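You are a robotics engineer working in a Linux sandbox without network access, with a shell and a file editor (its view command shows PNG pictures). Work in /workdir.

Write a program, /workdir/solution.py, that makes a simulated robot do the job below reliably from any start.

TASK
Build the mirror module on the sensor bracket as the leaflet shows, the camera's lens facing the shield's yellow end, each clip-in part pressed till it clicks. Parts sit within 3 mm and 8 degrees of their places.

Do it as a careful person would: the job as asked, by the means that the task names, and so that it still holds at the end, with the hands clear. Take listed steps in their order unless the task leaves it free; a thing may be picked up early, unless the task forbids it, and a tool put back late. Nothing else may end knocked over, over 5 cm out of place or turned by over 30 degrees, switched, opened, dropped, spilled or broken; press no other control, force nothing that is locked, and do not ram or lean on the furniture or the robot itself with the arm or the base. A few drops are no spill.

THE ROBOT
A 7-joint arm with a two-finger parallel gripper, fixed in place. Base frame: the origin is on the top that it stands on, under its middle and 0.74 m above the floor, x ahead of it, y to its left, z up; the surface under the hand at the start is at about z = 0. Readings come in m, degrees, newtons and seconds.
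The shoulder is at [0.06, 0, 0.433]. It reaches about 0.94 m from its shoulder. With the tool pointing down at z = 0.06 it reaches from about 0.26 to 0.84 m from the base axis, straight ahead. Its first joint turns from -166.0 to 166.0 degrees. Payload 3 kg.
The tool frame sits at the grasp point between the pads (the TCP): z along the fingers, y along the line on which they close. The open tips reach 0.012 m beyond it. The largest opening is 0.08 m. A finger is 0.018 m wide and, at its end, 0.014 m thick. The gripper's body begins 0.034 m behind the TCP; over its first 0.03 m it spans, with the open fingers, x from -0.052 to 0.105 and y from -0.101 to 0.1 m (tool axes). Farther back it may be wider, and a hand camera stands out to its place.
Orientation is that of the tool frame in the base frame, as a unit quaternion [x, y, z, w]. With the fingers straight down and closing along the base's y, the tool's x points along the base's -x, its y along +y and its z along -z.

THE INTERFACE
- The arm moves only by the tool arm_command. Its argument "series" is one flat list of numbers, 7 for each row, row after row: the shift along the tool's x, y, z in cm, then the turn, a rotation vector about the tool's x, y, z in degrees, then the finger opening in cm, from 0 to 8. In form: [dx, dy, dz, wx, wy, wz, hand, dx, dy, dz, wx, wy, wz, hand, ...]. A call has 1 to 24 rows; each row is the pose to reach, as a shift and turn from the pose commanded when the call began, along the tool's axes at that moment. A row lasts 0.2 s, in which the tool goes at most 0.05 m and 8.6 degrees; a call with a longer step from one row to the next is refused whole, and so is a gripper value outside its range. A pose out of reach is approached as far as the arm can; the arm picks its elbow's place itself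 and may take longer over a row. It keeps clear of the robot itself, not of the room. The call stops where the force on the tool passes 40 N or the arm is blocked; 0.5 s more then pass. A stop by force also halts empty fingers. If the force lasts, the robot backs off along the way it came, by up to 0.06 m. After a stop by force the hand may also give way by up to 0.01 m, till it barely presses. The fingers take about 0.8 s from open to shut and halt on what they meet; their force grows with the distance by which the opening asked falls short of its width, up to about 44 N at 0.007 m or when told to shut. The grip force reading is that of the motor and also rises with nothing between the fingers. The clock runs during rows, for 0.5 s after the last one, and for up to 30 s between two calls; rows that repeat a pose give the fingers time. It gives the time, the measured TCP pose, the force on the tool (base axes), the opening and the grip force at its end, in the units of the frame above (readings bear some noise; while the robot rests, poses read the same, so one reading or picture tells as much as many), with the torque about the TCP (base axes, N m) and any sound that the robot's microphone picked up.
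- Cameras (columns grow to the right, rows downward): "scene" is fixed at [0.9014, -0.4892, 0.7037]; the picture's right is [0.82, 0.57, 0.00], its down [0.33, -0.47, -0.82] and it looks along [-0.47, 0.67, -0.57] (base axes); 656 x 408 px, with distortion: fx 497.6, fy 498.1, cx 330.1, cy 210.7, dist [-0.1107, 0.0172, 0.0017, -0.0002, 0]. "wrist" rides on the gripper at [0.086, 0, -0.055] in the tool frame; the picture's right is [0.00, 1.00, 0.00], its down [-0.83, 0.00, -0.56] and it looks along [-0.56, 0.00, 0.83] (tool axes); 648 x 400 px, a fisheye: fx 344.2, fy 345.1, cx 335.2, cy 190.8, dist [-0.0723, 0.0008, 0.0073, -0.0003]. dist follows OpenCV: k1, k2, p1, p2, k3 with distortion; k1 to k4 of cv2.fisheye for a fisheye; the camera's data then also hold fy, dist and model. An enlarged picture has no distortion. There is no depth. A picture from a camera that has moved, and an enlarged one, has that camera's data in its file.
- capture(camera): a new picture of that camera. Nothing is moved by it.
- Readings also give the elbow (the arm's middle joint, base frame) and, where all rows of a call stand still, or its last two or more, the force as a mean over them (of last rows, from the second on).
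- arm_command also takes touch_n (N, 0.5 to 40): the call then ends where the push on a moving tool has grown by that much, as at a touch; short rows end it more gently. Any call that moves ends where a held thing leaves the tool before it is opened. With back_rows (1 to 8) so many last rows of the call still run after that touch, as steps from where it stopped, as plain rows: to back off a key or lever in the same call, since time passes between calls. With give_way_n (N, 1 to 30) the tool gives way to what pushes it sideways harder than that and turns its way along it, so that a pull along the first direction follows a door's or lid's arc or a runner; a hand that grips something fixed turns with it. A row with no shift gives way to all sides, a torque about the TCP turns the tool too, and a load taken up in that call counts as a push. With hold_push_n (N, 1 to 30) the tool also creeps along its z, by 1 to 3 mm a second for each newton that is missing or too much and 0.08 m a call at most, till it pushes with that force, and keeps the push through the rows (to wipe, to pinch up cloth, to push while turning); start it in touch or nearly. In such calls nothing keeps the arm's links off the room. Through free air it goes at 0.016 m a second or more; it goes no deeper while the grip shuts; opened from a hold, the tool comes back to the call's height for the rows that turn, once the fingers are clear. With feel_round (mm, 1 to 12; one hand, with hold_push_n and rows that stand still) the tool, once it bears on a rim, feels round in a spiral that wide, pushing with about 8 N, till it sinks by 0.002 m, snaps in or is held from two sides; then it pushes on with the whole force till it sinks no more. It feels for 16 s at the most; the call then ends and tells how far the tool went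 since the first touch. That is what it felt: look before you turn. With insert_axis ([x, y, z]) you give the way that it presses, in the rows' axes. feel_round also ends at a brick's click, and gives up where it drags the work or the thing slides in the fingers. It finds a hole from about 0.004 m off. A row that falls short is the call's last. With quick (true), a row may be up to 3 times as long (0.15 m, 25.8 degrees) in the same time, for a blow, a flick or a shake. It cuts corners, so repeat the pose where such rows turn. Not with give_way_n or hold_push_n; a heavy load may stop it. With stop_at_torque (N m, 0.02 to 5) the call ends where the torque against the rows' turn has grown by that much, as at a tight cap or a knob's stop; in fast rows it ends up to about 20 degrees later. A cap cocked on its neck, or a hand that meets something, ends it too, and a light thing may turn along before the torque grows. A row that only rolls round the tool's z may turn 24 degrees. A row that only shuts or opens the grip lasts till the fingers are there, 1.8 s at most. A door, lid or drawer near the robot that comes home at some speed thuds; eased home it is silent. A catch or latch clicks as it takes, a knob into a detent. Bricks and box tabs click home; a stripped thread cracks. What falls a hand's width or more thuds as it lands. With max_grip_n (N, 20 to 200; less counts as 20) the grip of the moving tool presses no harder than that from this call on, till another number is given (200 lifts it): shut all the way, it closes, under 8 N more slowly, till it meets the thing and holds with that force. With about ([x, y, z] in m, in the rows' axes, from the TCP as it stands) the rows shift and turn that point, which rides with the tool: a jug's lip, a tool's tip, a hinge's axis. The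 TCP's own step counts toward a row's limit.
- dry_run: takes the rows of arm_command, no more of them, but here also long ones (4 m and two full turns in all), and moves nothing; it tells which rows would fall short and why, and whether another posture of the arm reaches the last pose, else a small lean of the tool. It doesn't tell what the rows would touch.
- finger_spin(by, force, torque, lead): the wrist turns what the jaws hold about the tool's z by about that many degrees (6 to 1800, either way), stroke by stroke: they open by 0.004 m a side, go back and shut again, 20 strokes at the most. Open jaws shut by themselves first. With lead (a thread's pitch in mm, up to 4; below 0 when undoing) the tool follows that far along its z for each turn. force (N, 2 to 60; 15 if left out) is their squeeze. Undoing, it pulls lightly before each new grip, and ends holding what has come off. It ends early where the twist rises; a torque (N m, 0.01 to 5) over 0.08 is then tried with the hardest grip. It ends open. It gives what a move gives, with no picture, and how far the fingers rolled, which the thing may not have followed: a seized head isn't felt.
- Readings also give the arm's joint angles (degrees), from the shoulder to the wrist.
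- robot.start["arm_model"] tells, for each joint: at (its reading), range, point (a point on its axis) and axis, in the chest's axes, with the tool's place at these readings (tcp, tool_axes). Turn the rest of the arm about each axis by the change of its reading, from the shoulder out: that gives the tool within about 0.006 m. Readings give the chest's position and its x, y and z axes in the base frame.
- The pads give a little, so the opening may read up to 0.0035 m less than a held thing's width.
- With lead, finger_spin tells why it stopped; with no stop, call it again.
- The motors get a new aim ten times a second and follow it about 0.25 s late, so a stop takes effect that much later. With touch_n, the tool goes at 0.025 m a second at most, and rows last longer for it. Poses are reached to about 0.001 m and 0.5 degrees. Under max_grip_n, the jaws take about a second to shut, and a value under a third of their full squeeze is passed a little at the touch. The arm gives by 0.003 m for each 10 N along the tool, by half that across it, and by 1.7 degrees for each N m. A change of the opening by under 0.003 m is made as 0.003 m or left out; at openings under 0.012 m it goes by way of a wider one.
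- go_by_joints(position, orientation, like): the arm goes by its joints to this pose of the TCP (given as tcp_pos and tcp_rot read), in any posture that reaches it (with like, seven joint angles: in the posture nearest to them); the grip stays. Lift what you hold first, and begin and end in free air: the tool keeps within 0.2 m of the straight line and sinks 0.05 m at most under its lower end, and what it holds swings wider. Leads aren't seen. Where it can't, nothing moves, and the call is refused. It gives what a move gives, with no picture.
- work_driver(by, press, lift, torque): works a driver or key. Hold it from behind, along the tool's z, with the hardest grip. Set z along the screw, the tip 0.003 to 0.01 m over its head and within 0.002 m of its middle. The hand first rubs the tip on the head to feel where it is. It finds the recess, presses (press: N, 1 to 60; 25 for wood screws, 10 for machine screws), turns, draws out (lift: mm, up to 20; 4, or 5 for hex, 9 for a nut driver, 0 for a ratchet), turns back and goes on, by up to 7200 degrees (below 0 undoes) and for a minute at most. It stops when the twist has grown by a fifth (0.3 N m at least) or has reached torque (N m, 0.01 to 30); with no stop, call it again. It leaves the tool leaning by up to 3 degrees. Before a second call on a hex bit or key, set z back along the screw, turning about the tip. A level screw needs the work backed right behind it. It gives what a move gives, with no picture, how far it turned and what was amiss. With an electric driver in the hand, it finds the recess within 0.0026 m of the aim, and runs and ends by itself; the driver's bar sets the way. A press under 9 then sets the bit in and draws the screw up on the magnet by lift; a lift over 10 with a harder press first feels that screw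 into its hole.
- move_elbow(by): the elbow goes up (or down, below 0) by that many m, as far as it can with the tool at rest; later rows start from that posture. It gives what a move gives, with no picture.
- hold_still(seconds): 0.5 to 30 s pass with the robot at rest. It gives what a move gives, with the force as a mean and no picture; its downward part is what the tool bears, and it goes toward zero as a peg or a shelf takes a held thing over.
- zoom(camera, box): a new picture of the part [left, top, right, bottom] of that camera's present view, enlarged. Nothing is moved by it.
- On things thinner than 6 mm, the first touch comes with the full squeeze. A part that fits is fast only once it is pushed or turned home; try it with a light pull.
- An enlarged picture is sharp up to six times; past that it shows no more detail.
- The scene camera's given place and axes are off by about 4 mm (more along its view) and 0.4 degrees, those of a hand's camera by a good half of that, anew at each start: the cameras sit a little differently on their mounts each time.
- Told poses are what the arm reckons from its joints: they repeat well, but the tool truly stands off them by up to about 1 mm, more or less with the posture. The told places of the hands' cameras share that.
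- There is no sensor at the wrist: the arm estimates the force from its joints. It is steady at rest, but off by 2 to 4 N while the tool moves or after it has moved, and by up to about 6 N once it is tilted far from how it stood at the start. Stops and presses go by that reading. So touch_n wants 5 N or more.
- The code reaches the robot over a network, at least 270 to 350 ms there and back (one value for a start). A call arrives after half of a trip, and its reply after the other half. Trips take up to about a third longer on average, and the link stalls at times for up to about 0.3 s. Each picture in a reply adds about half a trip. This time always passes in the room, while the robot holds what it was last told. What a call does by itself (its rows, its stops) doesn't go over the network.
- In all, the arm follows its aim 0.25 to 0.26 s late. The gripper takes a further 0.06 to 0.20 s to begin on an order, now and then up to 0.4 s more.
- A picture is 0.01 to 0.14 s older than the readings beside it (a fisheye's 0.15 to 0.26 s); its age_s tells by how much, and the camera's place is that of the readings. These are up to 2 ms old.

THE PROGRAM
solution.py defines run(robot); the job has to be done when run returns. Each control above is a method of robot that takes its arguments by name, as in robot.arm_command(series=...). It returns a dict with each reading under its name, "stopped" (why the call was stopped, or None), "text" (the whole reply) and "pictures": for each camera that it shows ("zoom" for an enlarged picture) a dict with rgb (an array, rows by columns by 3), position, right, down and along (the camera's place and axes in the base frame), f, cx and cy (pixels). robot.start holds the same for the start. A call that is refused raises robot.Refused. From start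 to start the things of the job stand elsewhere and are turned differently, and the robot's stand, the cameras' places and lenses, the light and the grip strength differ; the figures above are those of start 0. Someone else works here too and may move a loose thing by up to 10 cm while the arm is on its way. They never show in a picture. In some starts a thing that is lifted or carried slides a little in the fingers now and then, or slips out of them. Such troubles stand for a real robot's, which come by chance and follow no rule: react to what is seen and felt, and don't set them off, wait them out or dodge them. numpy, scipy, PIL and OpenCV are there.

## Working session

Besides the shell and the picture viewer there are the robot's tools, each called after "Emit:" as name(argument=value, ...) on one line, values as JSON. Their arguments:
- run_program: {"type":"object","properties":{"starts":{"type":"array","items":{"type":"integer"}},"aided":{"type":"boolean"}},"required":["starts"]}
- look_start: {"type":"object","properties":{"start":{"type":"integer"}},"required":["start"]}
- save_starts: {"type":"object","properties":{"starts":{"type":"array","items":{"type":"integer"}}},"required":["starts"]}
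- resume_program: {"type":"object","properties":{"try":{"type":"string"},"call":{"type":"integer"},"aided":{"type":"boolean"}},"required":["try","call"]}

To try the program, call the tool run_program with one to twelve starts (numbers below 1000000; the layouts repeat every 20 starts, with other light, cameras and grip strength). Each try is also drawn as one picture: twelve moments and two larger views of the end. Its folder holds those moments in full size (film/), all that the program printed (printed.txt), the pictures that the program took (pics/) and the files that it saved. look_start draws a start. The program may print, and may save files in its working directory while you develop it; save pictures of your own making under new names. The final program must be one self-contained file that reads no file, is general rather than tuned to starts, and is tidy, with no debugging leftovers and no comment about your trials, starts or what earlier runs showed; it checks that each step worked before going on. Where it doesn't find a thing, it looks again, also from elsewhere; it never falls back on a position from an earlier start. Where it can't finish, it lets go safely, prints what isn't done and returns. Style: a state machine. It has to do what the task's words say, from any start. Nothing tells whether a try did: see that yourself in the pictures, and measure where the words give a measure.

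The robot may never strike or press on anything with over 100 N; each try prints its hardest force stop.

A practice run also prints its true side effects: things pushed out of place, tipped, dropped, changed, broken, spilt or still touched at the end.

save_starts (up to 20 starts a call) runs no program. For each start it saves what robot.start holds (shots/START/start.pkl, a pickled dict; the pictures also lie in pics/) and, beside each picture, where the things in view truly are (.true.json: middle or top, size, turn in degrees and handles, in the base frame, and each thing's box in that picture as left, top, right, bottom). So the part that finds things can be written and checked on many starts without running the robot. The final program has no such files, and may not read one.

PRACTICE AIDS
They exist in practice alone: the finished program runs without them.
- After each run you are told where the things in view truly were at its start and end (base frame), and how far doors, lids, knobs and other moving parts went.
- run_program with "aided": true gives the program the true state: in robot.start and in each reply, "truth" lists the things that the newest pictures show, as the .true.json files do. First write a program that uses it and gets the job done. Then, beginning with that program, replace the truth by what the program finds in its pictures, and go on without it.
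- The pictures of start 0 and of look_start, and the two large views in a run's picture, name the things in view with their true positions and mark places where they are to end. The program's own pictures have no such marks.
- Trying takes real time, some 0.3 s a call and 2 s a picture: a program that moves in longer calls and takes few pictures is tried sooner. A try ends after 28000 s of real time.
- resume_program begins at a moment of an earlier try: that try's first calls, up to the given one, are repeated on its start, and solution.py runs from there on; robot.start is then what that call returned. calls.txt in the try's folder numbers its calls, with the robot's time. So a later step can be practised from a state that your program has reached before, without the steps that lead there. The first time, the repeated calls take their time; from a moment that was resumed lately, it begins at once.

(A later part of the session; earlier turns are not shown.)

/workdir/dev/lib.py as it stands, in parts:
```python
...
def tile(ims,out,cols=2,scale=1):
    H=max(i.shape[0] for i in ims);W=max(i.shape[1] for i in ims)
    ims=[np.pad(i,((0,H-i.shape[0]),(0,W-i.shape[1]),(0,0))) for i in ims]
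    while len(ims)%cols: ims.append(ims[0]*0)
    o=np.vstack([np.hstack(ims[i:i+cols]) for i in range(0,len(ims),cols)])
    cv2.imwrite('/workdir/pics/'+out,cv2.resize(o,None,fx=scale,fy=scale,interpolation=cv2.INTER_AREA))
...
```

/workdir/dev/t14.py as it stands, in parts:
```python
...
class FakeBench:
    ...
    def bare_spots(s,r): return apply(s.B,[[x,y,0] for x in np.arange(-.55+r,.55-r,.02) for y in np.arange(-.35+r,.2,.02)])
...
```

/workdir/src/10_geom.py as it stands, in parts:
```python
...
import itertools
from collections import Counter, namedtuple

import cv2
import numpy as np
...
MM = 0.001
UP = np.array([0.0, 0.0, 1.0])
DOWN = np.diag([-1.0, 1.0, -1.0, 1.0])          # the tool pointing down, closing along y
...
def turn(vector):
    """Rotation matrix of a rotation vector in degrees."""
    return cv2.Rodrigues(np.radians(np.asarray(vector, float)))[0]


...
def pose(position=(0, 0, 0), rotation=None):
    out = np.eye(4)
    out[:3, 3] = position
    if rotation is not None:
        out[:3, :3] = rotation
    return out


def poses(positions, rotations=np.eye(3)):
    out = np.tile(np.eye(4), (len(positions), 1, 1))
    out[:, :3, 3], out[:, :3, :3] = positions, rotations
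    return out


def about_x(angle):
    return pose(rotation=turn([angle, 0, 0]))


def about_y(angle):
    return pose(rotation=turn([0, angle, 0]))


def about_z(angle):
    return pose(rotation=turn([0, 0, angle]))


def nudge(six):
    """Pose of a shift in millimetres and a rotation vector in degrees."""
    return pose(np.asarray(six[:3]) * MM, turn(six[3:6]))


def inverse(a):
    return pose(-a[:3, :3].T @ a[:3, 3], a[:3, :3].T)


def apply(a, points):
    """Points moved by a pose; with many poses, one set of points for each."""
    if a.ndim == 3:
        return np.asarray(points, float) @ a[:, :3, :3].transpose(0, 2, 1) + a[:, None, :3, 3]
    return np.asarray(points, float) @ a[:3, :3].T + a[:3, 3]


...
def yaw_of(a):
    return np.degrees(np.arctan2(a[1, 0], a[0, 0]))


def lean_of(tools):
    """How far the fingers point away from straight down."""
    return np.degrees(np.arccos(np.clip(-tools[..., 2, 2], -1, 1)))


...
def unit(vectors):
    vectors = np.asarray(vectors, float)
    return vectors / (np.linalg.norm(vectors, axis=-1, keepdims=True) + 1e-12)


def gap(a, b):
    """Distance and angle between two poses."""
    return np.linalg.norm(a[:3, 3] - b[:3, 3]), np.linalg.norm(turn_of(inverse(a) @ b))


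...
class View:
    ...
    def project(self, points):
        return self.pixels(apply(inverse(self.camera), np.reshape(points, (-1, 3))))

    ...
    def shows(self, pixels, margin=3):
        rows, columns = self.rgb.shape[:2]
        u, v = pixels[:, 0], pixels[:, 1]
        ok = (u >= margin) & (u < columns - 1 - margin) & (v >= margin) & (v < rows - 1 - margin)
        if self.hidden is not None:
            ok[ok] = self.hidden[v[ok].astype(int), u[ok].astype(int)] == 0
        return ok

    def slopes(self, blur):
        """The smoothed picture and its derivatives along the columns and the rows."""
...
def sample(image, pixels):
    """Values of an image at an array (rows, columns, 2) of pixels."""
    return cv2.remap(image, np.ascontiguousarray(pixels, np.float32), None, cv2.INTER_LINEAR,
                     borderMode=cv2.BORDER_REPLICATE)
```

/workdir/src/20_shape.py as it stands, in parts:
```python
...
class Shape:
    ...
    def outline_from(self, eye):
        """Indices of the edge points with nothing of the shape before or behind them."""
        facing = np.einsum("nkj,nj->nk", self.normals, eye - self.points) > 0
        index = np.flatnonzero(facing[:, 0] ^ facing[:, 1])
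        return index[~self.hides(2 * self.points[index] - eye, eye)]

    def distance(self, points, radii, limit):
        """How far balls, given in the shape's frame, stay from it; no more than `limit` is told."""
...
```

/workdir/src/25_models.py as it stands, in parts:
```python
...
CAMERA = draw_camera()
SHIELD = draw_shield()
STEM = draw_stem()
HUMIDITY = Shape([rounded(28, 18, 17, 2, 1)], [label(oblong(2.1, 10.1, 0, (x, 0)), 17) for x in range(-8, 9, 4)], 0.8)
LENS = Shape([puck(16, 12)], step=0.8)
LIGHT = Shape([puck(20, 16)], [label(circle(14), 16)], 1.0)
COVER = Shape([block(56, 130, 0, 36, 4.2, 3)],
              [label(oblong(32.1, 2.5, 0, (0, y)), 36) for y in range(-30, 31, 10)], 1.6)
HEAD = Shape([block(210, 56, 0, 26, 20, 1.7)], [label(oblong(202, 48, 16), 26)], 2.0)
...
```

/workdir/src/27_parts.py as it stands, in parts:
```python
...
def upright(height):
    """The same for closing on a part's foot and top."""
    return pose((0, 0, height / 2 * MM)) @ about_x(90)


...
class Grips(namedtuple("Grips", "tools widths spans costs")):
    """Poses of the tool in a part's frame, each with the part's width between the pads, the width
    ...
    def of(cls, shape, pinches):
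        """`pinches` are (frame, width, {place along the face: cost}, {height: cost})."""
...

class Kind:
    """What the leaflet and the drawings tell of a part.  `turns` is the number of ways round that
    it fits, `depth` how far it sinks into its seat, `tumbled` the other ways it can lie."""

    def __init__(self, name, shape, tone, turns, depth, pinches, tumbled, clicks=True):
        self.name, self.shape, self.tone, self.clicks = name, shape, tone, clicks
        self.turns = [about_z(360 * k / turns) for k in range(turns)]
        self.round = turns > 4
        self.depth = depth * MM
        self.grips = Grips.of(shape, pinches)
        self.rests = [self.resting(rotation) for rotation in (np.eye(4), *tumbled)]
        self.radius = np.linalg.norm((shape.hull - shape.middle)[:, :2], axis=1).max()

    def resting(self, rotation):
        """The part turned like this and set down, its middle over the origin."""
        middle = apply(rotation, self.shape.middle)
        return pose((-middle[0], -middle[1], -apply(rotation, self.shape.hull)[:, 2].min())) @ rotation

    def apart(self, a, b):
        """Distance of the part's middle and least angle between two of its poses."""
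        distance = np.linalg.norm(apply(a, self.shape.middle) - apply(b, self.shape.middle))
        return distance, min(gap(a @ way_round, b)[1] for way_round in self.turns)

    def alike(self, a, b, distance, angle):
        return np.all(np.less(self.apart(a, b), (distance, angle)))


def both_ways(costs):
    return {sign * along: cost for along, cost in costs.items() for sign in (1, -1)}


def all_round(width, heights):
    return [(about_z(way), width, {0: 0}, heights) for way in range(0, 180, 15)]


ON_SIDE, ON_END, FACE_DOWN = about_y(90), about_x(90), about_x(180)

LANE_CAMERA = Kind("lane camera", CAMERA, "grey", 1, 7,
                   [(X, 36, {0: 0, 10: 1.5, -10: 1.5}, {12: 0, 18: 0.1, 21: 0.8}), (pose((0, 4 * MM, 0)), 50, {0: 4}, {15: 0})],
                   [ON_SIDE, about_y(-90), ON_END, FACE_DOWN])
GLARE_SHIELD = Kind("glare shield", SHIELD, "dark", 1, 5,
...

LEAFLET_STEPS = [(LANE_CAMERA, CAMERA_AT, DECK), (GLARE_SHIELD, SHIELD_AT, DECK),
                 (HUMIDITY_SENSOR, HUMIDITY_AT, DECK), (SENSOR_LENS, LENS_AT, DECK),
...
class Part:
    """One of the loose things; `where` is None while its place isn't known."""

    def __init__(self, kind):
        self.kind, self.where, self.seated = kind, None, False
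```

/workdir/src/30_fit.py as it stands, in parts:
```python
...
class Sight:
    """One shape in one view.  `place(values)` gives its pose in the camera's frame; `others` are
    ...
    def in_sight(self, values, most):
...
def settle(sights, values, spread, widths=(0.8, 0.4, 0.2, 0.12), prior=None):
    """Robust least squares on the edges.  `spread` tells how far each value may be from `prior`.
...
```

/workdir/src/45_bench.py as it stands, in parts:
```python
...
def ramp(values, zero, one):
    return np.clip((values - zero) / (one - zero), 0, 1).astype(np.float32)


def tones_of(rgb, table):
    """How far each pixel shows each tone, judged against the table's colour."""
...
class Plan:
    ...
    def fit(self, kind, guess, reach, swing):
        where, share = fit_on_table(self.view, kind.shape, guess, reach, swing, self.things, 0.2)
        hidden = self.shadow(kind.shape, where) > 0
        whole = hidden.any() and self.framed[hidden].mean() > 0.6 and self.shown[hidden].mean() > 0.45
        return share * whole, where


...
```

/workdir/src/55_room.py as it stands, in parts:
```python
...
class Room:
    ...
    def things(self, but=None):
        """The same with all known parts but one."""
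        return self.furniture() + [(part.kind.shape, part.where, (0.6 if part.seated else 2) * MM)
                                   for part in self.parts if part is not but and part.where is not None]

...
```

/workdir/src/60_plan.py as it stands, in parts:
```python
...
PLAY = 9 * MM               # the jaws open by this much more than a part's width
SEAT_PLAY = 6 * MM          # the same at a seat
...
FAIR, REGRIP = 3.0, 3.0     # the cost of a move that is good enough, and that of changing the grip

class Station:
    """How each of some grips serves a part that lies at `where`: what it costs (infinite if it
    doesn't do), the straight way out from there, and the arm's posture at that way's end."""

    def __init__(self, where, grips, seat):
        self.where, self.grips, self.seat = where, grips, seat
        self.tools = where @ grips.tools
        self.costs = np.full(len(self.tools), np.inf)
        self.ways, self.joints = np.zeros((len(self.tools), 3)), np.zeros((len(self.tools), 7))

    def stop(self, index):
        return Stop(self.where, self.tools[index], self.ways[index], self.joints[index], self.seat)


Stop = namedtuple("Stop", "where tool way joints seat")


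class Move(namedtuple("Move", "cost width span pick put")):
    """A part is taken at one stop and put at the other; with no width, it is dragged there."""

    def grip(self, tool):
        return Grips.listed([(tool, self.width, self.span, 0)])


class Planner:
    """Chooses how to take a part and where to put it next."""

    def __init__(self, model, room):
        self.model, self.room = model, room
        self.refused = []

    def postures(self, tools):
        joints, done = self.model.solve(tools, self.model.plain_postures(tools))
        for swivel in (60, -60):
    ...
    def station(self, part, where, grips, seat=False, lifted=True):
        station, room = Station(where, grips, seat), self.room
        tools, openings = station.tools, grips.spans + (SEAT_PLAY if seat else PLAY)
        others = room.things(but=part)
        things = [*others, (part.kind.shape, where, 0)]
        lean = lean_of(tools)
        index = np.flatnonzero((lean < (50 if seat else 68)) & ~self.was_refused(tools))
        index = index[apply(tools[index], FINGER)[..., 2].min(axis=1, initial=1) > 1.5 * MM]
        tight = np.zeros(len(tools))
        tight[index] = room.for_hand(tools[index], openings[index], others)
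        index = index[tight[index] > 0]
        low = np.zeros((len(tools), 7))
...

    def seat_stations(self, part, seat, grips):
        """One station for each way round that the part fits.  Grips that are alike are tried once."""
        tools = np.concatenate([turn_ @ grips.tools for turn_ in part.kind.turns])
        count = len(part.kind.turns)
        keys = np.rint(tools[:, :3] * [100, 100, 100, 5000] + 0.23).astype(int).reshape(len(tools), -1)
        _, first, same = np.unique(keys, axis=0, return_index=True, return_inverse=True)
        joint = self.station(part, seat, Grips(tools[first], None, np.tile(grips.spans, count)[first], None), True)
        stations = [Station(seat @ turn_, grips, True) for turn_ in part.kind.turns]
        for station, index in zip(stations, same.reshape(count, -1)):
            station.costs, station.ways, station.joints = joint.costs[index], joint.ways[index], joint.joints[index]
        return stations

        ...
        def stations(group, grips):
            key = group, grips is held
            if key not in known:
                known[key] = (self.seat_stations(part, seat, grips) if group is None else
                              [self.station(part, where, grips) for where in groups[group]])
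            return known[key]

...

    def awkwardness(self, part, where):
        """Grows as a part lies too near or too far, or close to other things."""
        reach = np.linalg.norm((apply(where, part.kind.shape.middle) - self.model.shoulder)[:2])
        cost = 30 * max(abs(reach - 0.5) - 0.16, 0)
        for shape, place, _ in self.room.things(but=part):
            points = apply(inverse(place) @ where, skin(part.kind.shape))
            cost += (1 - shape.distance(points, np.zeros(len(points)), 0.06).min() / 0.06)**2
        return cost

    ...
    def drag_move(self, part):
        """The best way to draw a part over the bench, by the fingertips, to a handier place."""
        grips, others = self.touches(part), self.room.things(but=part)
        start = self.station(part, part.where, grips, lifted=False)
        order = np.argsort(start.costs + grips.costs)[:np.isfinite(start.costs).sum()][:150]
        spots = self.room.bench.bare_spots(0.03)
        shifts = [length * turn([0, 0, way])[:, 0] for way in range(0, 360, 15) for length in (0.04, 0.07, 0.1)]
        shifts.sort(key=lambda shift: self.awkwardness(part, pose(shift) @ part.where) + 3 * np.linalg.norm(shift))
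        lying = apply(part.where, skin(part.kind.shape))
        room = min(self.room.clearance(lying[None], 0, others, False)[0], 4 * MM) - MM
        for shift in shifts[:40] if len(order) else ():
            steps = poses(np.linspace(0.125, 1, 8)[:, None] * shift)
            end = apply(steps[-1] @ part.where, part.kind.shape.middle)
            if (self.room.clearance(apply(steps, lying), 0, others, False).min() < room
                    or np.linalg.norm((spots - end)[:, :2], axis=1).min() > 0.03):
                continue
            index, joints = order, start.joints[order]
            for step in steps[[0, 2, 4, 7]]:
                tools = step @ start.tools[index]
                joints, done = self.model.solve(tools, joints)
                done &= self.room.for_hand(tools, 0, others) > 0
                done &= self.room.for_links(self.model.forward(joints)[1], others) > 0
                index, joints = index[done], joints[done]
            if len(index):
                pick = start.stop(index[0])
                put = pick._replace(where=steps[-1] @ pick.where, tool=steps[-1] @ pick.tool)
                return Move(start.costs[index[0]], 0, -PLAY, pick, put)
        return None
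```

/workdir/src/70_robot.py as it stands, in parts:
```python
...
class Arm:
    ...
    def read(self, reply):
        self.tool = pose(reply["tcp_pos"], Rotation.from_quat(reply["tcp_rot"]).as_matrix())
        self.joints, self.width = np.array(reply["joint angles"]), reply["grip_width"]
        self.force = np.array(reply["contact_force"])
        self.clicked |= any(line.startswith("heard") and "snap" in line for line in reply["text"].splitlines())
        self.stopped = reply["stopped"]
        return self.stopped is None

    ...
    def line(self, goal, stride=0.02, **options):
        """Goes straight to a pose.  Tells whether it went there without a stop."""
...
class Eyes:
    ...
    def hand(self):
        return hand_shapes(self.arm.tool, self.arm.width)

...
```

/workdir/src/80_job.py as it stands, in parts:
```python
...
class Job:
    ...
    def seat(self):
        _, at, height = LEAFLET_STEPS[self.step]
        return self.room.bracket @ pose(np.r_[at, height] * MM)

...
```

View /workdir/pics/v.png

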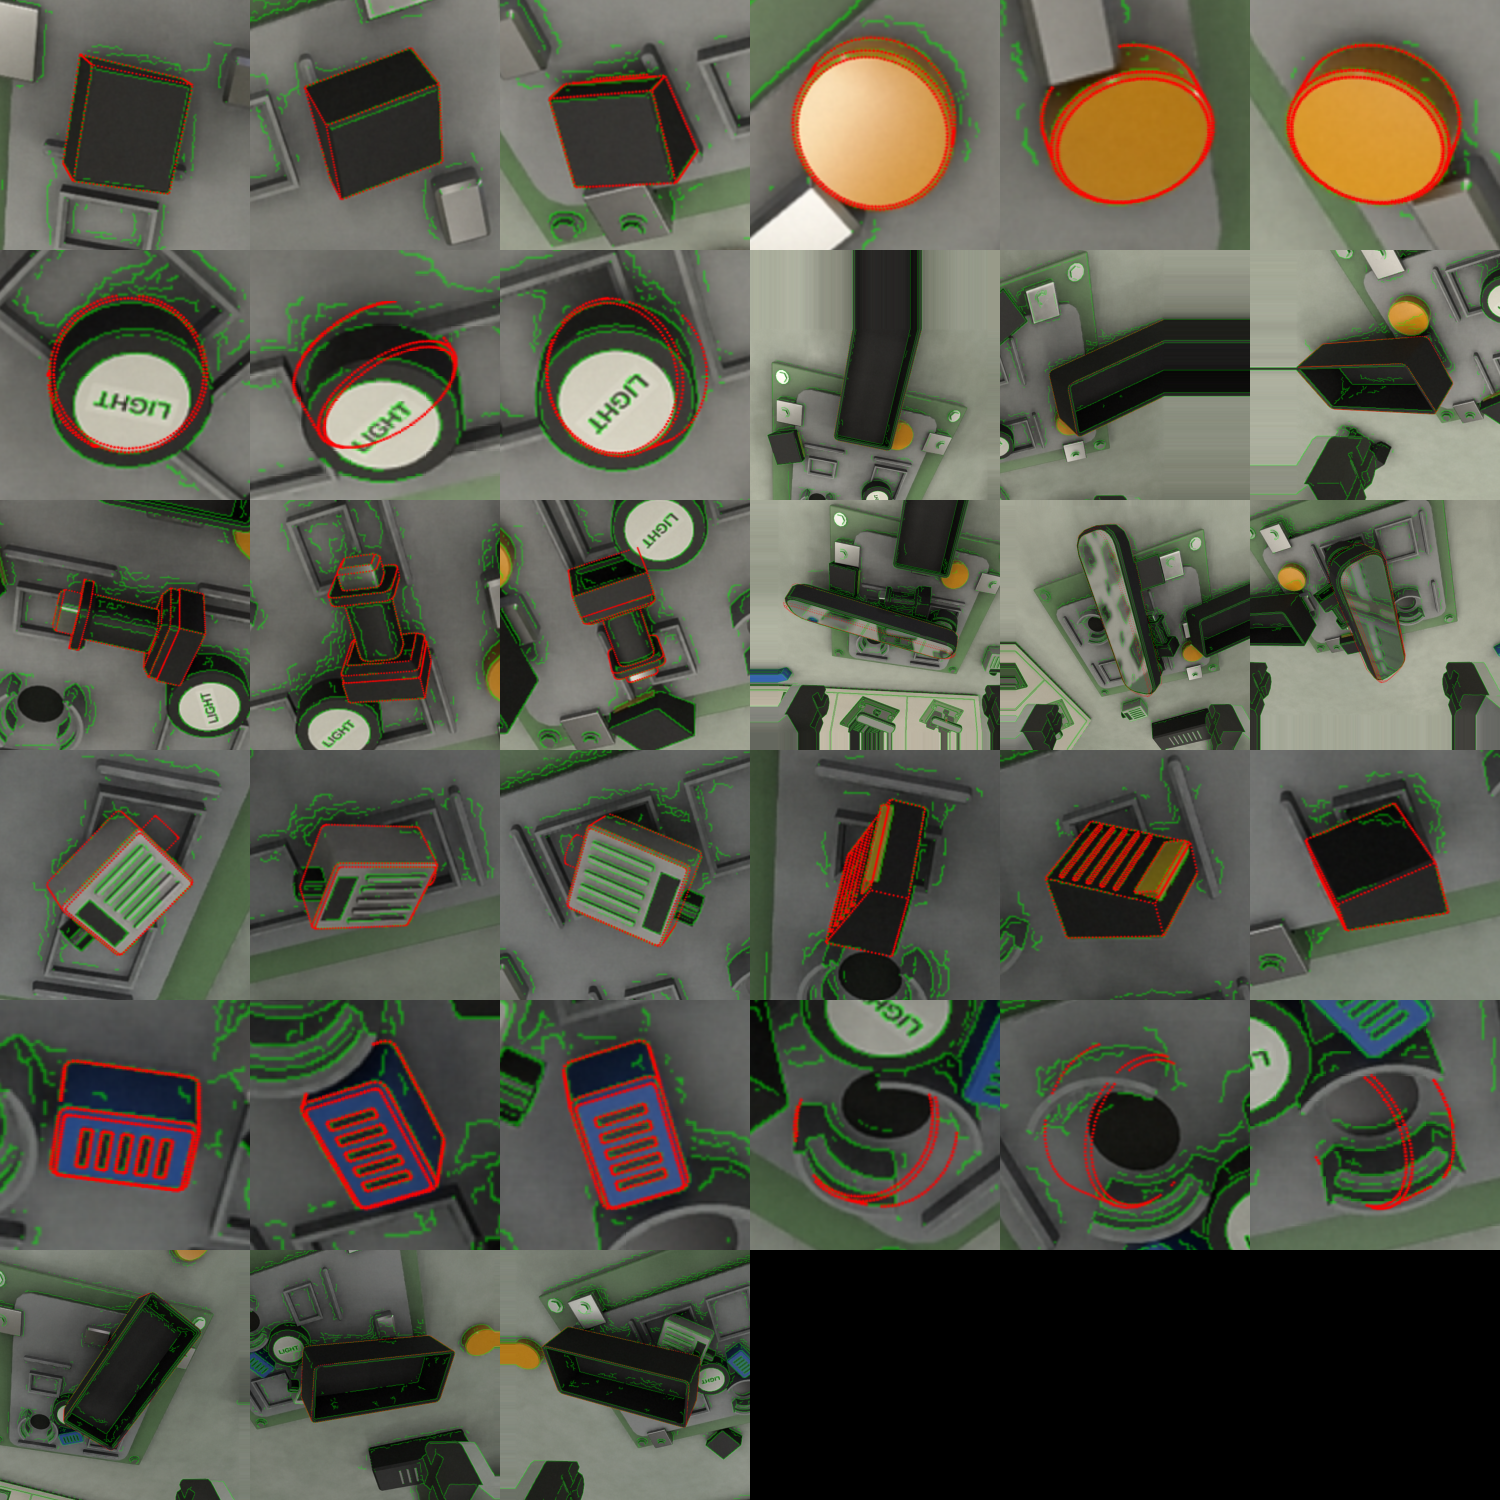

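```bash
cd /workdir; cat > src/47_hunt.py <<'P'


# ------------------------------------------------------------------- finding a part that has fallen

BINS, STROKES = 8, 48       # directions into which edges are sorted; points of an outline
WINDOW = 12                 # an outline lies within so many cells of its middle
QUARTERS = poses(np.zeros((24, 3)), Rotation.create_group("O").as_matrix())

Fit = namedtuple("Fit", "evidence share where")


def globe(half_turns):
    """Directions, twelve degrees apart, on so many half turns of a sphere (none: on a meridian)."""
    found = []
    for polar in np.radians(np.arange(0, 181, 12)):
        count = max(round(15 * half_turns * np.sin(polar)), 1)
        found += [(np.sin(polar) * np.cos(way), np.sin(polar) * np.sin(way), np.cos(polar))
                  for way in np.arange(count) * np.pi * half_turns / count]
    return np.array(found)


def bin_of(directions):
    return np.rint(np.arctan2(directions[..., 1], directions[..., 0]) * BINS / np.pi).astype(int) % BINS


class Traces:
    """What a picture shows that the known things, (shape, pose), don't account for."""

    def __init__(self, view, things, tone):
        self.view, self.things = view, things
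        smooth, du, dv = view.slopes(0.9)
        sharpness = np.hypot(du, dv) - np.hypot(*view.slopes(2.0)[1:])
        channel = np.argmax(sharpness, axis=2)[..., None]
        du, dv, sharpness = (np.take_along_axis(image, channel, 2)[..., 0] * 1e4 / (smooth.mean(axis=2) + 40)
                             for image in (du, dv, sharpness))
        edges = (cv2.Canny(du.astype(np.int16), dv.astype(np.int16), 130, 260, L2gradient=True) > 0) & (sharpness > 90)
        ways = bin_of(np.stack([-dv, du], axis=-1))
        known = np.zeros((BINS, *edges.shape), np.uint8)
        for k, (shape, where) in enumerate(things):
            local = inverse(view.camera) @ where
            index = Sight(view, shape, lambda _: local, things[:k] + things[k + 1:]).in_sight(None, 9999)
            ends = [view.pixels(apply(local, shape.points[index] + side * shape.tangents[index])) for side in (-MM, MM)]
            for a, b, way in zip(*np.rint(ends).astype(int), bin_of(ends[1] - ends[0])):
                cv2.line(known[way], a, b, 1, 3)
        near = [[(way + turn_) % BINS for turn_ in (-1, 0, 1)] for way in range(BINS)]
        fresh = np.array([edges & (ways == way) & ~known[near[way]].any(axis=0) for way in range(BINS)])
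        self.edges = fresh.any(axis=0).astype(np.float32)
        self.distances = np.array([cv2.distanceTransform(np.uint8(~fresh[bins].any(axis=0)), cv2.DIST_L2, 3) for bins in near])
        self.tone = tones_of(smooth, np.percentile(smooth[::4, ::4], 70, axis=(0, 1)))[tone]

    def scale(self, point):
        """Pixels to a metre at a point."""
        return self.view.focal[0] / apply(inverse(self.view.camera), point)[2]

    def promise(self, spots, size):
        """How much the picture looks like a part of this size at each spot."""
        blur = 0.55 * size * self.scale(spots.mean(axis=0))
        edges, tone = (cv2.GaussianBlur(image, (0, 0), blur) for image in (self.edges, self.tone))
        pixels = self.view.project(spots)
        shown = self.view.shows(pixels)
        u, v = (pixels * shown[:, None]).astype(int).T
        return np.where(shown, (edges * blur)[v, u] * (0.1 + np.sqrt(tone[v, u])), 0.05)

    def strokes(self, outlines, rotations, places):
        """Pixels and direction bins of the part's outline, in each of these poses of its middle."""
        points, tangents = outlines(rotations, self.view.camera[:3, 3] - places.mean(axis=0))
        pixels = self.view.project(points + places[:, None])
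        return pixels, bin_of(self.view.project(points + places[:, None] + MM * tangents) - pixels)

    def scores(self, outlines, rotations, places, tolerance):
        """For each pose, the share of the outline that has edges near it."""
        pixels, ways = self.strokes(outlines, rotations, places)
        shown = self.view.shows(pixels)
        u, v = np.rint(pixels * shown[:, None]).astype(int).T
        apart = self.distances[ways, v, u] / max(tolerance * self.scale(places[0]), 1.5)
        return np.where(shown, np.exp(-apart**2), 0.3).reshape(-1, STROKES).mean(axis=1)

    def all_scores(self, outlines, rotations, spots, cell):
        """The same, coarsely, for every rotation at every one of some spots that are close together."""
        middle = spots.mean(axis=0)
        origin, stride, side = self.view.project(middle)[0], cell * self.scale(middle), 2 * WINDOW + 1
        pixels, ways = self.strokes(outlines, rotations, middle[None])
        u, v = (np.clip(np.rint((pixels - origin) / stride), -WINDOW, WINDOW).astype(int) + WINDOW).T
        templates = csr_matrix((np.full(len(ways), 1 / STROKES, np.float32), (ways * side + v) * side + u,
                                np.arange(0, len(ways) + 1, STROKES)), (len(rotations), BINS * side**2))
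        shifts, which = np.unique(np.rint((self.view.project(spots) - origin) / stride), axis=0, return_inverse=True)
        window = np.stack(np.meshgrid(*[np.arange(-WINDOW, WINDOW + 1)] * 2), axis=-1).reshape(-1, 1, 2)
        apart = np.vstack([sample(distance, origin + stride * (window + shifts)) for distance in self.distances]) / stride
        return np.ascontiguousarray((templates @ np.exp(-apart**2).astype(np.float32)).T)[which.ravel()]


def outlines_of(shape):
    """A function that gives points and tangents of the shape's outline, for rotations and a way to the eye."""
    ways = globe(2)
    table = [shape.outline_from(shape.middle + way) for way in ways]
    table = np.array([index[np.linspace(0, len(index) - 1, STROKES).astype(int)] for index in table])

    def outlines(rotations, to_eye):
        index = table[np.argmax(to_eye @ rotations @ ways.T, axis=1)]
        return [vectors[index] @ rotations.transpose(0, 2, 1) for vectors in (shape.points - shape.middle, shape.tangents)]
    return outlines


def polish(traces, outlines, rotations, places, cell):
    """Moves each of many poses of a part's middle, by ever smaller steps, to where its outline fits best."""
    chance, brood = np.random.default_rng(0), 20
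    for scale in 0.78**np.arange(8):
        steps = chance.normal(size=(brood, 6)) * scale * np.repeat([0.5 * cell, 4], 3) * (np.arange(brood) > 0)[:, None]
        turns = Rotation.from_rotvec(steps[:, 3:], degrees=True).as_matrix()
        rotations, places = (rotations[:, None] @ turns).reshape(-1, 3, 3), (places[:, None] + steps[:, :3]).reshape(-1, 3)
        scores = sum(trace.scores(outlines, rotations, places, cell * scale) for trace in traces).reshape(-1, brood)
        order = np.argsort(-scores.max(axis=1))[:max(len(scores) * 3 // 4, 24)]
        best = order * brood + np.argmax(scores[order], axis=1)
        rotations, places = rotations[best], places[best]
    return poses(places, rotations)


def fit_anyhow(traces, shape, start):
    """Fit of a part that may be a little off in every way."""
    middle = pose(apply(start, shape.middle))

    def placer(view):
        back = inverse(view.camera) @ middle
        return lambda values: back @ nudge(values) @ inverse(middle) @ start

    sights = [Sight(trace.view, shape, placer(trace.view), trace.things) for trace in traces]
    values, share = settle(sights, np.zeros(6), (4, 4, 4, 6, 6, 6), (shape.size * 30, 0.5, 0.3, 0.2))
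    count = sum(len(sight.in_sight(values, 9999)) for sight in sights)
    return Fit((share - 0.3) * count, share, middle @ nudge(values) @ inverse(middle) @ start)


def best_of(traces, kind, middles, most):
    """The best fit from the first few different ones of these poses of the part's middle."""
    tried = []
    for guess in middles @ pose(-kind.shape.middle):
        if len(tried) < most and not any(kind.alike(guess, other, kind.shape.size / 5, 15) for other in tried):
            tried.append(guess)
    fits = [fit_anyhow(traces, kind.shape, guess) for guess in tried]
    if VERBOSE: print("   ", (middles[0, :3, 3] * 1000).round(), " ".join(f"{f.share:.2f}/{f.evidence:.0f}" for f in fits))  #dbg
    return max(fits, key=first)


def hunt(traces, kind, middle, radius, things):
    """The best fit of a part that lies within `radius` of a point, in any way, on whatever is there."""
    shape, cell = kind.shape, kind.shape.size / 8
    across, up = np.arange(-radius, radius, cell), np.arange(np.min(shape.high - shape.low) / 2 - cell, 0.11, cell)
    spots = middle * [1, 1, 0] + np.stack(np.meshgrid(across, across, up), axis=-1).reshape(-1, 3)
    room = spots[:, 2].copy()
    for other, where in things:
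        room = np.minimum(room, other.distance(apply(inverse(where), spots), 0 * room, shape.size))
    spots = spots[(room > 0) & (room < shape.size)]
    promise = np.prod([trace.promise(spots, shape.size) for trace in traces], axis=0)
    tilts = [Rotation.align_vectors([UP], [way])[0].as_matrix() for way in globe(0 if kind.round else 2 / len(kind.turns))]
    rotations = np.array([turn([0, 0, yaw]) @ tilt for tilt in tilts for yaw in range(0, 360, 12)])
    lowest = np.min(rotations[:, 2] @ (shape.hull - shape.middle).T, axis=1)
    outlines, fits = outlines_of(shape), []
    while len(fits) < 8 and promise.any() and not any(fit.share > 0.6 for fit in fits):
        apart = np.abs((spots - spots[np.argmax(promise)]) * [1, 1, 0.7]).max(axis=1) / cell
        near = spots[apart < 6.5]
        promise *= ramp(apart, 6.5, 14)
        scores = sum(trace.all_scores(outlines, rotations, near, cell) for trace in traces)
        scores[near[:, 2:] + lowest < -1.5 * cell] = 0
        order = np.argsort(-scores.max(axis=0))[:160]
        fits.append(best_of(traces, kind, polish(traces, outlines, rotations[order], near[np.argmax(scores[:, order], axis=0)], cell), 3))
    turned = max(fits, key=first).where @ pose(shape.middle) @ QUARTERS
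    return max(*fits, best_of(traces, kind, polish(traces, outlines, turned[:, :3, :3], turned[:, :3, 3], cell), 8), key=first)
VERBOSE = False  #dbg
P
OMP_NUM_THREADS=1 python3 dev/t21.py 17.3.1 17.3.3 17.3.4 17.3.5 17.3.7 17.3.8 17.8.0 17.8.1 17.8.2 17.8.4 17.8.5
```

```text
    [286. 337.  14.] 0.17/-208 0.45/220 0.37/113
    [484. 326.  25.] 0.24/-17 0.14/-277 0.13/-250
    [482. 225.  31.] 0.77/325 0.48/121 0.19/-221
    [482. 225.  31.] 0.77/325 0.18/-254 0.16/-306 0.47/119 0.17/-154 0.40/62 0.14/-335 0.14/-338
17.3.1 glare shield 0.4+3.4s share 0.77 ev 325 (array([0.482, 0.225, 0.031]), 159)
    [413. 197.  28.] 0.75/444 0.74/436
    [413. 197.  28.] 0.75/444 0.74/435 0.27/-28 0.26/-36 0.22/-59 0.22/-65
17.3.3 sensor lens 0.4+1.7s share 0.75 ev 444 (array([0.413, 0.197, 0.028]), 0)
    [406. 288.  37.] 0.79/499 0.83/699
    [406. 288.  37.] 0.79/506 0.84/705 0.30/-4 0.27/-32 0.32/16 0.26/-44 0.29/-8 0.30/-2
17.3.4 light sensor 0.3+1.4s share 0.84 ev 705 (array([0.406, 0.288, 0.037]), 0)
    [446. 151.  39.] 0.39/170 0.94/510
    [446. 151.  36.] 0.94/510 0.39/173 0.16/-230 0.20/-137 0.14/-157 0.05/-422 0.07/-226 0.14/-143
17.3.5 sensor cover 0.3+1.5s share 0.94 ev 510 (array([0.446, 0.151, 0.037]), 162)
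    [451. 259.  39.] 0.63/525 0.36/91 0.37/119
    [451. 258.  39.] 0.63/525 0.36/89 0.13/-184 0.24/-41 0.18/-109 0.18/-132 0.23/-102 0.18/-192
17.3.7 mirror stem 0.3+1.5s share 0.63 ev 525 (array([0.451, 0.258, 0.039]), 89)
    [485. 280.  47.] 0.53/532 0.45/183 0.40/114
    [454. 296.  16.] 0.22/-123 0.15/-174 0.25/-66
    [446. 166.  43.] 0.24/-45 0.27/-49 0.26/-40
    [397. 298.  26.] 0.20/-143 0.11/-353 0.26/-56
    [487. 280.  46.] 0.50/473 0.42/147 0.23/-177
    [403. 262.  95.] 0.09/-163 0.09/-242 0.08/-175
    [485. 280.  47.] 0.52/518 0.36/57 0.29/-17
    [482. 286.  47.] 0.29/-17 0.24/-49 0.30/2
    [483. 279.  48.] 0.55/588 0.45/182 0.42/153 0.28/-43 0.09/-233 0.16/-139 0.08/-165 0.10/-196
17.3.8 mirror head 0.3+5.4s share 0.55 ev 588 (array([0.483, 0.278, 0.048]), 30)
    [404. 284.  41.] 0.78/1141 0.70/463 0.54/291
    [404. 283.  42.] 0.77/1140 0.70/462 0.71/447 0.27/-50 0.39/123 0.30/9 0.26/-51 0.37/170
17.8.0 lane camera 0.4+2.3s share 0.78 ev 1141 (array([0.404, 0.283, 0.042]), 18)
    [398. 279.  51.] 0.50/281 0.39/100 0.40/82
    [484. 262.  44.] 0.55/397 0.30/5 0.21/-98
    [485. 321.  27.] 0.12/-288 0.10/-320 0.17/-141
    [403. 278.  44.] 0.48/134 0.42/132 0.37/43
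    [397. 289.  40.] 0.27/-36 0.37/87 0.42/99
    [489. 323.  35.] 0.21/-133 0.18/-54 0.20/-25
    [478. 264.  44.] 0.30/1 0.31/17 0.25/-59
    [382. 298.  20.] 0.26/-29 0.39/57 0.27/-25
    [483. 263.  44.] 0.55/400 0.31/12 0.29/-8 0.18/-131 0.26/-48 0.44/145 0.17/-196 0.21/-127
17.8.1 glare shield 0.4+6.9s share 0.55 ev 400 (array([0.484, 0.263, 0.044]), 89)
    [442. 317.  30.] 0.82/683 0.76/394 0.46/174
    [442. 317.  30.] 0.82/678 0.76/393 0.49/222 0.63/274 0.33/26 0.39/71 0.28/-21 0.42/69
17.8.2 humidity sensor 0.4+1.9s share 0.82 ev 683 (array([0.442, 0.317, 0.03 ]), 0)
    [443. 327.  23.] 0.34/29 0.29/-3 0.28/-11
    [399. 281.  46.] 0.32/19 0.37/77 0.37/86
    [450. 292.  29.] 0.61/308 0.69/501 0.50/193
    [450. 292.  30.] 0.61/311 0.69/506 0.33/29 0.33/27 0.28/-13 0.21/-83 0.27/-34 0.21/-74
17.8.4 light sensor 0.3+2.3s share 0.69 ev 506 (array([0.45 , 0.292, 0.03 ]), 0)
    [409. 222.  58.] 0.46/394 0.87/629 0.19/-271
    [409. 223.  55.] 0.87/628 0.46/400 0.26/-66 0.18/-224 0.11/-238 0.12/-239 0.11/-205 0.07/-376
17.8.5 sensor cover 0.3+1.7s share 0.87 ev 629 (array([0.409, 0.222, 0.055]), 162)
```

```bash
cd /workdir; cp -r src dev/src_ctx3; python3 - <<'P'
s=open('src/27_parts.py').read()
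a=s.index('class Kind:'); b=s.index('LEAFLET_STEPS =')
s=s[:a]+'''class Kind:
    """What the leaflet and the drawings tell of a part.  `turns` is the number of ways round that
    it fits and `depth` how far it sinks into its seat.  It comes upright or in one of the `lying`
    ways; to be turned over it may also be put in the `tumbled` ways and held by `spare` pinches."""

    def __init__(self, name, shape, tone, turns, depth, pinches, spare, tumbled=(), lying=(), clicks=True):
        self.name, self.shape, self.tone, self.clicks = name, shape, tone, clicks
        self.turns = [about_z(360 * k / turns) for k in range(turns)]
        self.round = turns > 4
        self.depth = depth * MM
        self.grips = Grips.of(shape, pinches)
        self.pinches = pinches + [(frame, width, off_middle(places), off_middle(heights)) for frame, width, places, heights in spare]
        self.rests = [self.resting(rotation) for rotation in (np.eye(4), *lying)]
        self.all_rests = self.rests + [self.resting(rotation) for rotation in tumbled]
        self.radius = np.linalg.norm((shape.hull - shape.middle)[:, :2], axis=1).max()

    @cached_property
    def all_grips(self):
        return Grips.of(self.shape, self.pinches)

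    def resting(self, rotation):
        """The part turned like this and set down, its middle over the origin."""
        middle = apply(rotation, self.shape.middle)
        return pose((-middle[0], -middle[1], -apply(rotation, self.shape.hull)[:, 2].min())) @ rotation

    def at_rest(self, where):
        """The pose, of those in which the part comes, that is all but the same as this one; or None."""
        for rest, way_round in itertools.product(self.rests, self.turns):
            turned = where @ way_round @ inverse(rest)
            exact = pose(turned[:3, 3] * [1, 1, 0]) @ about_z(yaw_of(turned)) @ rest
            if self.alike(exact, where, 2 * MM, 4):
                return exact
        return None

    def apart(self, a, b):
        """Distance of the part's middle and least angle between two of its poses."""
        distance = np.linalg.norm(apply(a, self.shape.middle) - apply(b, self.shape.middle))
        if self.round:
            return distance, np.degrees(np.arccos(np.clip(a[:3, 2] @ b[:3, 2], -1, 1)))
        return distance, min(gap(a @ way_round, b)[1] for way_round in self.turns)

    def alike(self, a, b, distance, angle):
        return np.all(np.less(self.apart(a, b), (distance, angle)))


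def both_ways(costs):
    return {sign * along: cost for along, cost in costs.items() for sign in (1, -1)}


def off_middle(places):
    """Costs of some places for a spare pinch: the nearer to an edge, the higher."""
    return {place: 1.5 + 2 * abs(place - np.mean(places)) / max(np.ptp(places), 1) for place in places}


ON_SIDE, ON_END, FACE_DOWN = about_y(90), about_x(90), about_x(180)

LANE_CAMERA = Kind(
    "lane camera", CAMERA, "grey", 1, 7,
    [(X, 36, {0: 0, 10: 1.5, -10: 1.5}, {12: 0, 18: 0.1, 21: 0.8}), (pose((0, 4 * MM, 0)), 50, {0: 4}, {15: 0})],
    [(X, 36, (-16, 0, 16), (4, 11, 18)), (upright(23.9), 23.9, (-12, 0, 12), (-6, 4, 14))],
    [ON_END, ON_SIDE, about_y(-90)])
GLARE_SHIELD = Kind(
    "glare shield", SHIELD, "dark", 1, 5,
    [(X, 36, {3: 0, 8: 0.8}, {12: 0, 16: 0.1, 19: 0.9}), (Y, 32, {0: 2}, {11: 0, 15: 0.5})],
    [(X, 36, (-11, -3, 4, 12), (3, 8, 13)), (Y, 32, (-13, 0, 13), (3, 8, 14))],
    [about_x(-90), ON_SIDE, about_y(-90)])
HUMIDITY_SENSOR = Kind(
    "humidity sensor", HUMIDITY, "blue", 2, 6,
    [(way, width, {0: cost}, {11: 0, 14: 0.1, 16.7: 0.2, 19.5: 1.2}) for way, width, cost in ((Y, 18, 0), (X, 28, 0.4))],
    [(X, 28, (-6, 0, 6), (2.4, 8.5, 14.6)), (Y, 18, (-8, 0, 8), (2.4, 8.5, 14.6)), (upright(17), 17, (-8, 0, 8), (-5, 0, 5))],
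    [ON_END, ON_SIDE])
SENSOR_LENS = Kind(
    "sensor lens", LENS, "orange", 24, 18,
    [(X, 32, {0: 0}, {11.2: 0, 14.6: 0.8})],
    [(X, 32, (-4, 0, 4), (6, 11.2, 14.6)), (upright(12), 12, (0,), (-10, 0, 10))],
    [ON_END], clicks=False)
LIGHT_SENSOR = Kind(
    "light sensor", LIGHT, "dark", 24, 6,
    [(X, 40, {0: 0}, {11.2: 0, 14.6: 0.4, 17.5: 2})],
    [(X, 40, (-4, 0, 4), (1.4, 8, 14.6)), (upright(16), 16, (0,), (-13, 0, 13))],
    [ON_END])
SENSOR_COVER = Kind(
    "sensor cover", COVER, "dark", 2, 7,
    [(X, 56, both_ways({0: 0, 15: 1, 35: 3, 52: 5}), {20: 0.2, 27: 0, 31: 0.5})],
    [(X, 56, (-54, -20, 20, 54), (7, 18)), (upright(36), 36, (-20, 20), (-54, 0, 54))],
    [ON_END, ON_SIDE])
MIRROR_STEM = Kind(
    "mirror stem", STEM, "dark", 2, 11,
    [(X, 18, both_ways({0: 0, 4: 0.5, 9: 2}), {33: 0}), (Y, 16, {0: 0.2}, {33: 0}),
     (X, 26, {0: 1}, {50: 0}), (Y, 21.2, {0: 1}, {50: 0}),
     (X, 33.6, both_ways({0: 2, 5: 2.5}), {8: 0}), (upright(61), 61, {0: 3}, both_ways({0: 0, 4: 0.5, 7: 1.5}))],
    [(Y, 25.6, (-10, 0, 10), (6,))],
    lying=[about_x(93), about_y(95)])
MIRROR_HEAD = Kind(
    "mirror head", HEAD, "dark", 2, 9,
    [(Y, 56, both_ways({15: 0, 30: 1.5, 55: 3.5, 78: 5}), {14: 0, 19: 0.4})],
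    [(Y, 56, (-86, -30, 30, 86), (6, 13)), (upright(26), 26, (-88, -30, 30, 88), (-16, 16))],
    [ON_SIDE, ON_END])

'''+s[b:]
s=s.replace('''    """One of the loose things; `where` is None while its place isn't known."""

    def __init__(self, kind):
        self.kind, self.where, self.seated = kind, None, False''','''    """One of the loose things.  `where` is None while its place isn't known; a part counts as
    `fallen` from when it is lost till it is seen to lie on the bench in the way that it came."""

    def __init__(self, kind):
        self.kind, self.where, self.seated, self.fallen = kind, None, False, False''')
open('src/27_parts.py','w').write(s)

s=open('src/10_geom.py').read()
s=s.replace("from collections import Counter, namedtuple\n","from collections import Counter, namedtuple\nfrom functools import cached_property\n")
open('src/10_geom.py','w').write(s)

s=open('src/60_plan.py').read()
a=s.index('class Station:'); b=s.index('class Move(')
s=s[:a]+'''Stop = namedtuple("Stop", "where tool way joints seat")


class Station(namedtuple("Station", "tools costs ways joints")):
    """How each of some grips serves a part at one place: the tool's pose, what it costs (infinite
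    if it doesn't do), the straight way out from there, and the arm's posture at that way's end."""

    @classmethod
    def cheapest(cls, stations):
        """For each grip, the best of some stations."""
        best = np.argmin([station.costs for station in stations], axis=0)
        return cls(*(np.array(column)[best, np.arange(len(best))] for column in zip(*stations)))

    def stop(self, grips, index, seat=False):
        tool = self.tools[index]
        return Stop(tool @ inverse(grips.tools[index]), tool, self.ways[index], self.joints[index], seat)


'''+s[b:]
s=s.replace('''        station, room = Station(where, grips, seat), self.room
        tools, openings = station.tools, grips.spans + (SEAT_PLAY if seat else PLAY)
''','''        room, tools, openings = self.room, where @ grips.tools, grips.spans + (SEAT_PLAY if seat else PLAY)
        station = Station(tools, np.full(len(tools), np.inf), np.zeros((len(tools), 3)), np.zeros((len(tools), 7)))
''')
a=s.index('    def seat_stations('); b=s.index('    def awkwardness(')
s=s[:a]+'''    def any_way_round(self, part, where, grips, seat=False):
        """The station for the best of the ways round that the part fits.  Like grips are tried once."""
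        count = len(part.kind.turns)
        tools = np.concatenate([way_round @ grips.tools for way_round in part.kind.turns])
        keys = np.rint(tools[:, :3] * [100, 100, 100, 5000] + 0.23).astype(int).reshape(len(tools), -1)
        _, once, same = np.unique(keys, axis=0, return_index=True, return_inverse=True)
        joint = self.station(part, where, Grips(tools[once], None, np.tile(grips.spans, count)[once], None), seat)
        return Station.cheapest([Station(*(column[index] for column in joint)) for index in same.reshape(count, -1)])

    def eased(self, part, where, grips, angle):
        """The station for letting a part go while it still stands on an edge, so that the hand leans less."""
        shape, tools = part.kind.shape, where @ grips.tools
        middle = apply(where, shape.middle)
        axes = unit(np.cross(tools[:, :3, 2], -UP))
        tilts = [Rotation.from_rotvec(axes * angle * share, degrees=True).as_matrix() for share in (1, 1.5, 1.7)]
        heights = [-np.min(tilt[:, 2] @ (apply(where, shape.hull) - middle).T, axis=1) for tilt in tilts]
        tilted = poses(middle * [1, 1, 0] + heights[0][:, None] * UP, tilts[0]) @ pose(-middle) @ tools
        tilted[(lean_of(tools) < 40) | (heights[2] < heights[1])] = np.eye(4)
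        station = self.station(part, where, grips._replace(tools=inverse(where) @ tilted))
        return station._replace(costs=station.costs + angle / 8)

    def free_spots(self, part):
        """Two points on bare bench, in easy reach, with room for the part."""
        spots = self.room.bench.bare_spots(part.kind.radius + 0.02)
        reach = np.linalg.norm((spots - self.model.shoulder)[:, :2], axis=1)
        spots, reach = spots[np.abs(reach - 0.5) < 0.2], reach[np.abs(reach - 0.5) < 0.2]
        apart = np.full(len(spots), 0.25)
        for shape, where, _ in self.room.things(but=part):
            apart = np.minimum(apart, shape.distance(apply(inverse(where), spots + 0.01 * UP), 0 * apart, 0.25))
        apart -= part.kind.radius
        costs = (np.abs(reach - 0.48) * 3 + np.linalg.norm((spots - self.room.bracket[:3, 3])[:, :2], axis=1)
                 + 8 * np.maximum(0.08 - apart, 0) + np.where(apart > 0.012, 0, np.inf))
        for _ in range(2):
            if np.isfinite(costs).any():
                spot = spots[np.argmin(costs)]
                costs[np.linalg.norm(spots - spot, axis=1) < 0.12] = np.inf
                yield pose(spot) @ about_z(np.degrees(np.arctan2(*(spot - self.model.shoulder)[1::-1])))

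    def put_station(self, part, where, grips):
        plain = self.station(part, where, grips)
        return plain, Station.cheapest([plain, *(self.eased(part, where, grips, angle) for angle in (6, 12) if part.fallen)])

    def next_move(self, part, seat, held=None):
        """The best way to bring the part to its seat or, where no one grip does that, to a place
        on the bench from which it can get there.  `held` is the grip of a part in the hand."""
        kind = part.kind
        grips, rests = (kind.all_grips, kind.all_rests) if part.fallen else (kind.grips, kind.rests)
        now = held or grips
        pick = None if held else self.any_way_round(part, part.where, grips)
        taking = now.costs + (0 if held else pick.costs)
        if np.isinf(taking).all():
            return None
        seating = self.any_way_round(part, seat, grips, True)
        firsts = [self.any_way_round(part, seat, held, True) if held else seating]
        totals = taking + firsts[0].costs[None]
        picks, puts = [], []
        for spot, rest in itertools.product(self.free_spots(part), rests):
            if totals.min() < (FAIR if not picks else FAIR + REGRIP + 1 if len(picks) % (8 * len(rests)) else np.inf):
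                break
            for where in (spot @ about_z(yaw) @ rest for yaw in range(0, 360, 45)):
                again, put = self.put_station(part, where, grips)
                picks.append(again.costs + grips.costs)
                puts.append(put.costs)
                firsts.append(self.put_station(part, where, held)[1] if held else put)
            onward = direct = REGRIP + np.min(picks + seating.costs, axis=1)
            for _ in range(2):
                leaving = np.min(0.5 * np.array(puts) + onward[:, None], axis=0)
                onward = np.minimum(direct, REGRIP + np.min(0.5 * np.array(picks) + leaving, axis=1))
            totals = np.vstack([totals[:1], 0.5 * (taking + [put.costs for put in firsts[1:]]) + onward[:, None]])
        place, index = np.unravel_index(np.argmin(totals), totals.shape)
        if np.isinf(totals[place, index]):
            return None
        return Move(totals[place, index], now.widths[index], now.spans[index], pick and pick.stop(now, index),
                    firsts[place].stop(now, index, place == 0))

    def anywhere(self, part, held):
        """A stop on the bench for a held part, whichever way up that leaves it."""
        in_hand = inverse(held.tools[0])
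        for spot, lift, yaw in itertools.product(self.free_spots(part), (0, 0.005, 0.012), range(0, 360, 45)):
            where = spot @ about_z(yaw) @ pose((0, 0, lift)) @ part.kind.resting(DOWN @ in_hand)
            station = self.station(part, where, held)
            if np.isfinite(station.costs[0]):
                return station.stop(held, 0)
        return None

'''+s[b:]
s=s.replace("pick = start.stop(index[0])","pick = start.stop(grips, index[0])")
open('src/60_plan.py','w').write(s)
P
cat dev/t14.py
```

```text
exec(open('/workdir/dev/lib.py').read())
import time
L=pickle.load(open('/workdir/dev/layouts.pk','rb'))
KINDS={k.name:k for k,_,_ in LEAFLET_STEPS}
def true_pose(t):
    k=KINDS[t['name']]; T=pose([*t['centre'][:2],0])@about_z(t['yaw'])
    return T@k.rests[1 if t['tilt']>80 else 0]
class FakeBench:
    def __init__(s,B): s.B=B
    def from_cartons(s,p): return np.full(len(p),1.)
    def bare_spots(s,r): return apply(s.B,[[x,y,0] for x in np.arange(-.55+r,.55-r,.02) for y in np.arange(-.35+r,.2,.02)])
def world(s):
    B,th=L[s]; d=pickle.load(open(f'/workdir/shots/{s}/start.pkl','rb'))
    parts=[]; room=Room(parts); room.bracket=B; room.bench=FakeBench(B); room.leaflet=B@pose((0,.3,0)); room.floor=1.5*MM
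    for t in th:
        if t['name']=='leaflet': room.leaflet=pose([*t['centre'][:2],0])@about_z(t['yaw'])
        elif t['name'] in KINDS: p=Part(KINDS[t['name']]); p.where=true_pose(t); parts.append(p)
    return d,room
def lean(T): return np.degrees(np.arccos(np.clip(-T[2,2],-1,1)))*np.sign(T[2,0]+1e-6)
if __name__=='__main__':
  for s in map(int,sys.argv[1:]):
    d,room=world(s); P=Planner(Kinematics(d),room); txt=f'{s}: '; t0=time.time()
    for kind,at,z in LEAFLET_STEPS:
        c=[p for p in room.parts if p.kind is kind and not p.seated]
        if not c: txt+=kind.name+' ? | '; continue
        p=c[0]; seat=room.bracket@pose((at[0]*MM,at[1]*MM,z*MM)); txt+=kind.name.split()[1][:4]
        for _ in range(6):
            t=time.time(); m=P.next_move(p,seat)
            if m is None:
                m=P.drag_move(p)
                if m is None: txt+=' FAIL'; break
                txt+=f" DRAG({m.cost:.1f} lean {lean(m.pick.tool):.0f} {(m.put.where-m.pick.where)[:2,3]*1000} {time.time()-t:.0f}s)"; p.where=m.put.where; continue
            G=inverse(m.pick.where)@m.pick.tool
            if m.cost>1.5: txt+=f" [{m.cost:.1f} {lean(m.pick.tool):.0f}>{lean(m.put.tool):.0f} w{m.width*1000:.0f} o{np.linalg.norm(apply(G,[0,0,PAD])[:2])*1000:.0f} {time.time()-t:.0f}s]"
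            p.where=m.put.where
            if m.put.seat: break
        p.where=seat; p.seated=True; txt+=' | '
    print(txt,f'{time.time()-t0:.0f}s',flush=True)
```

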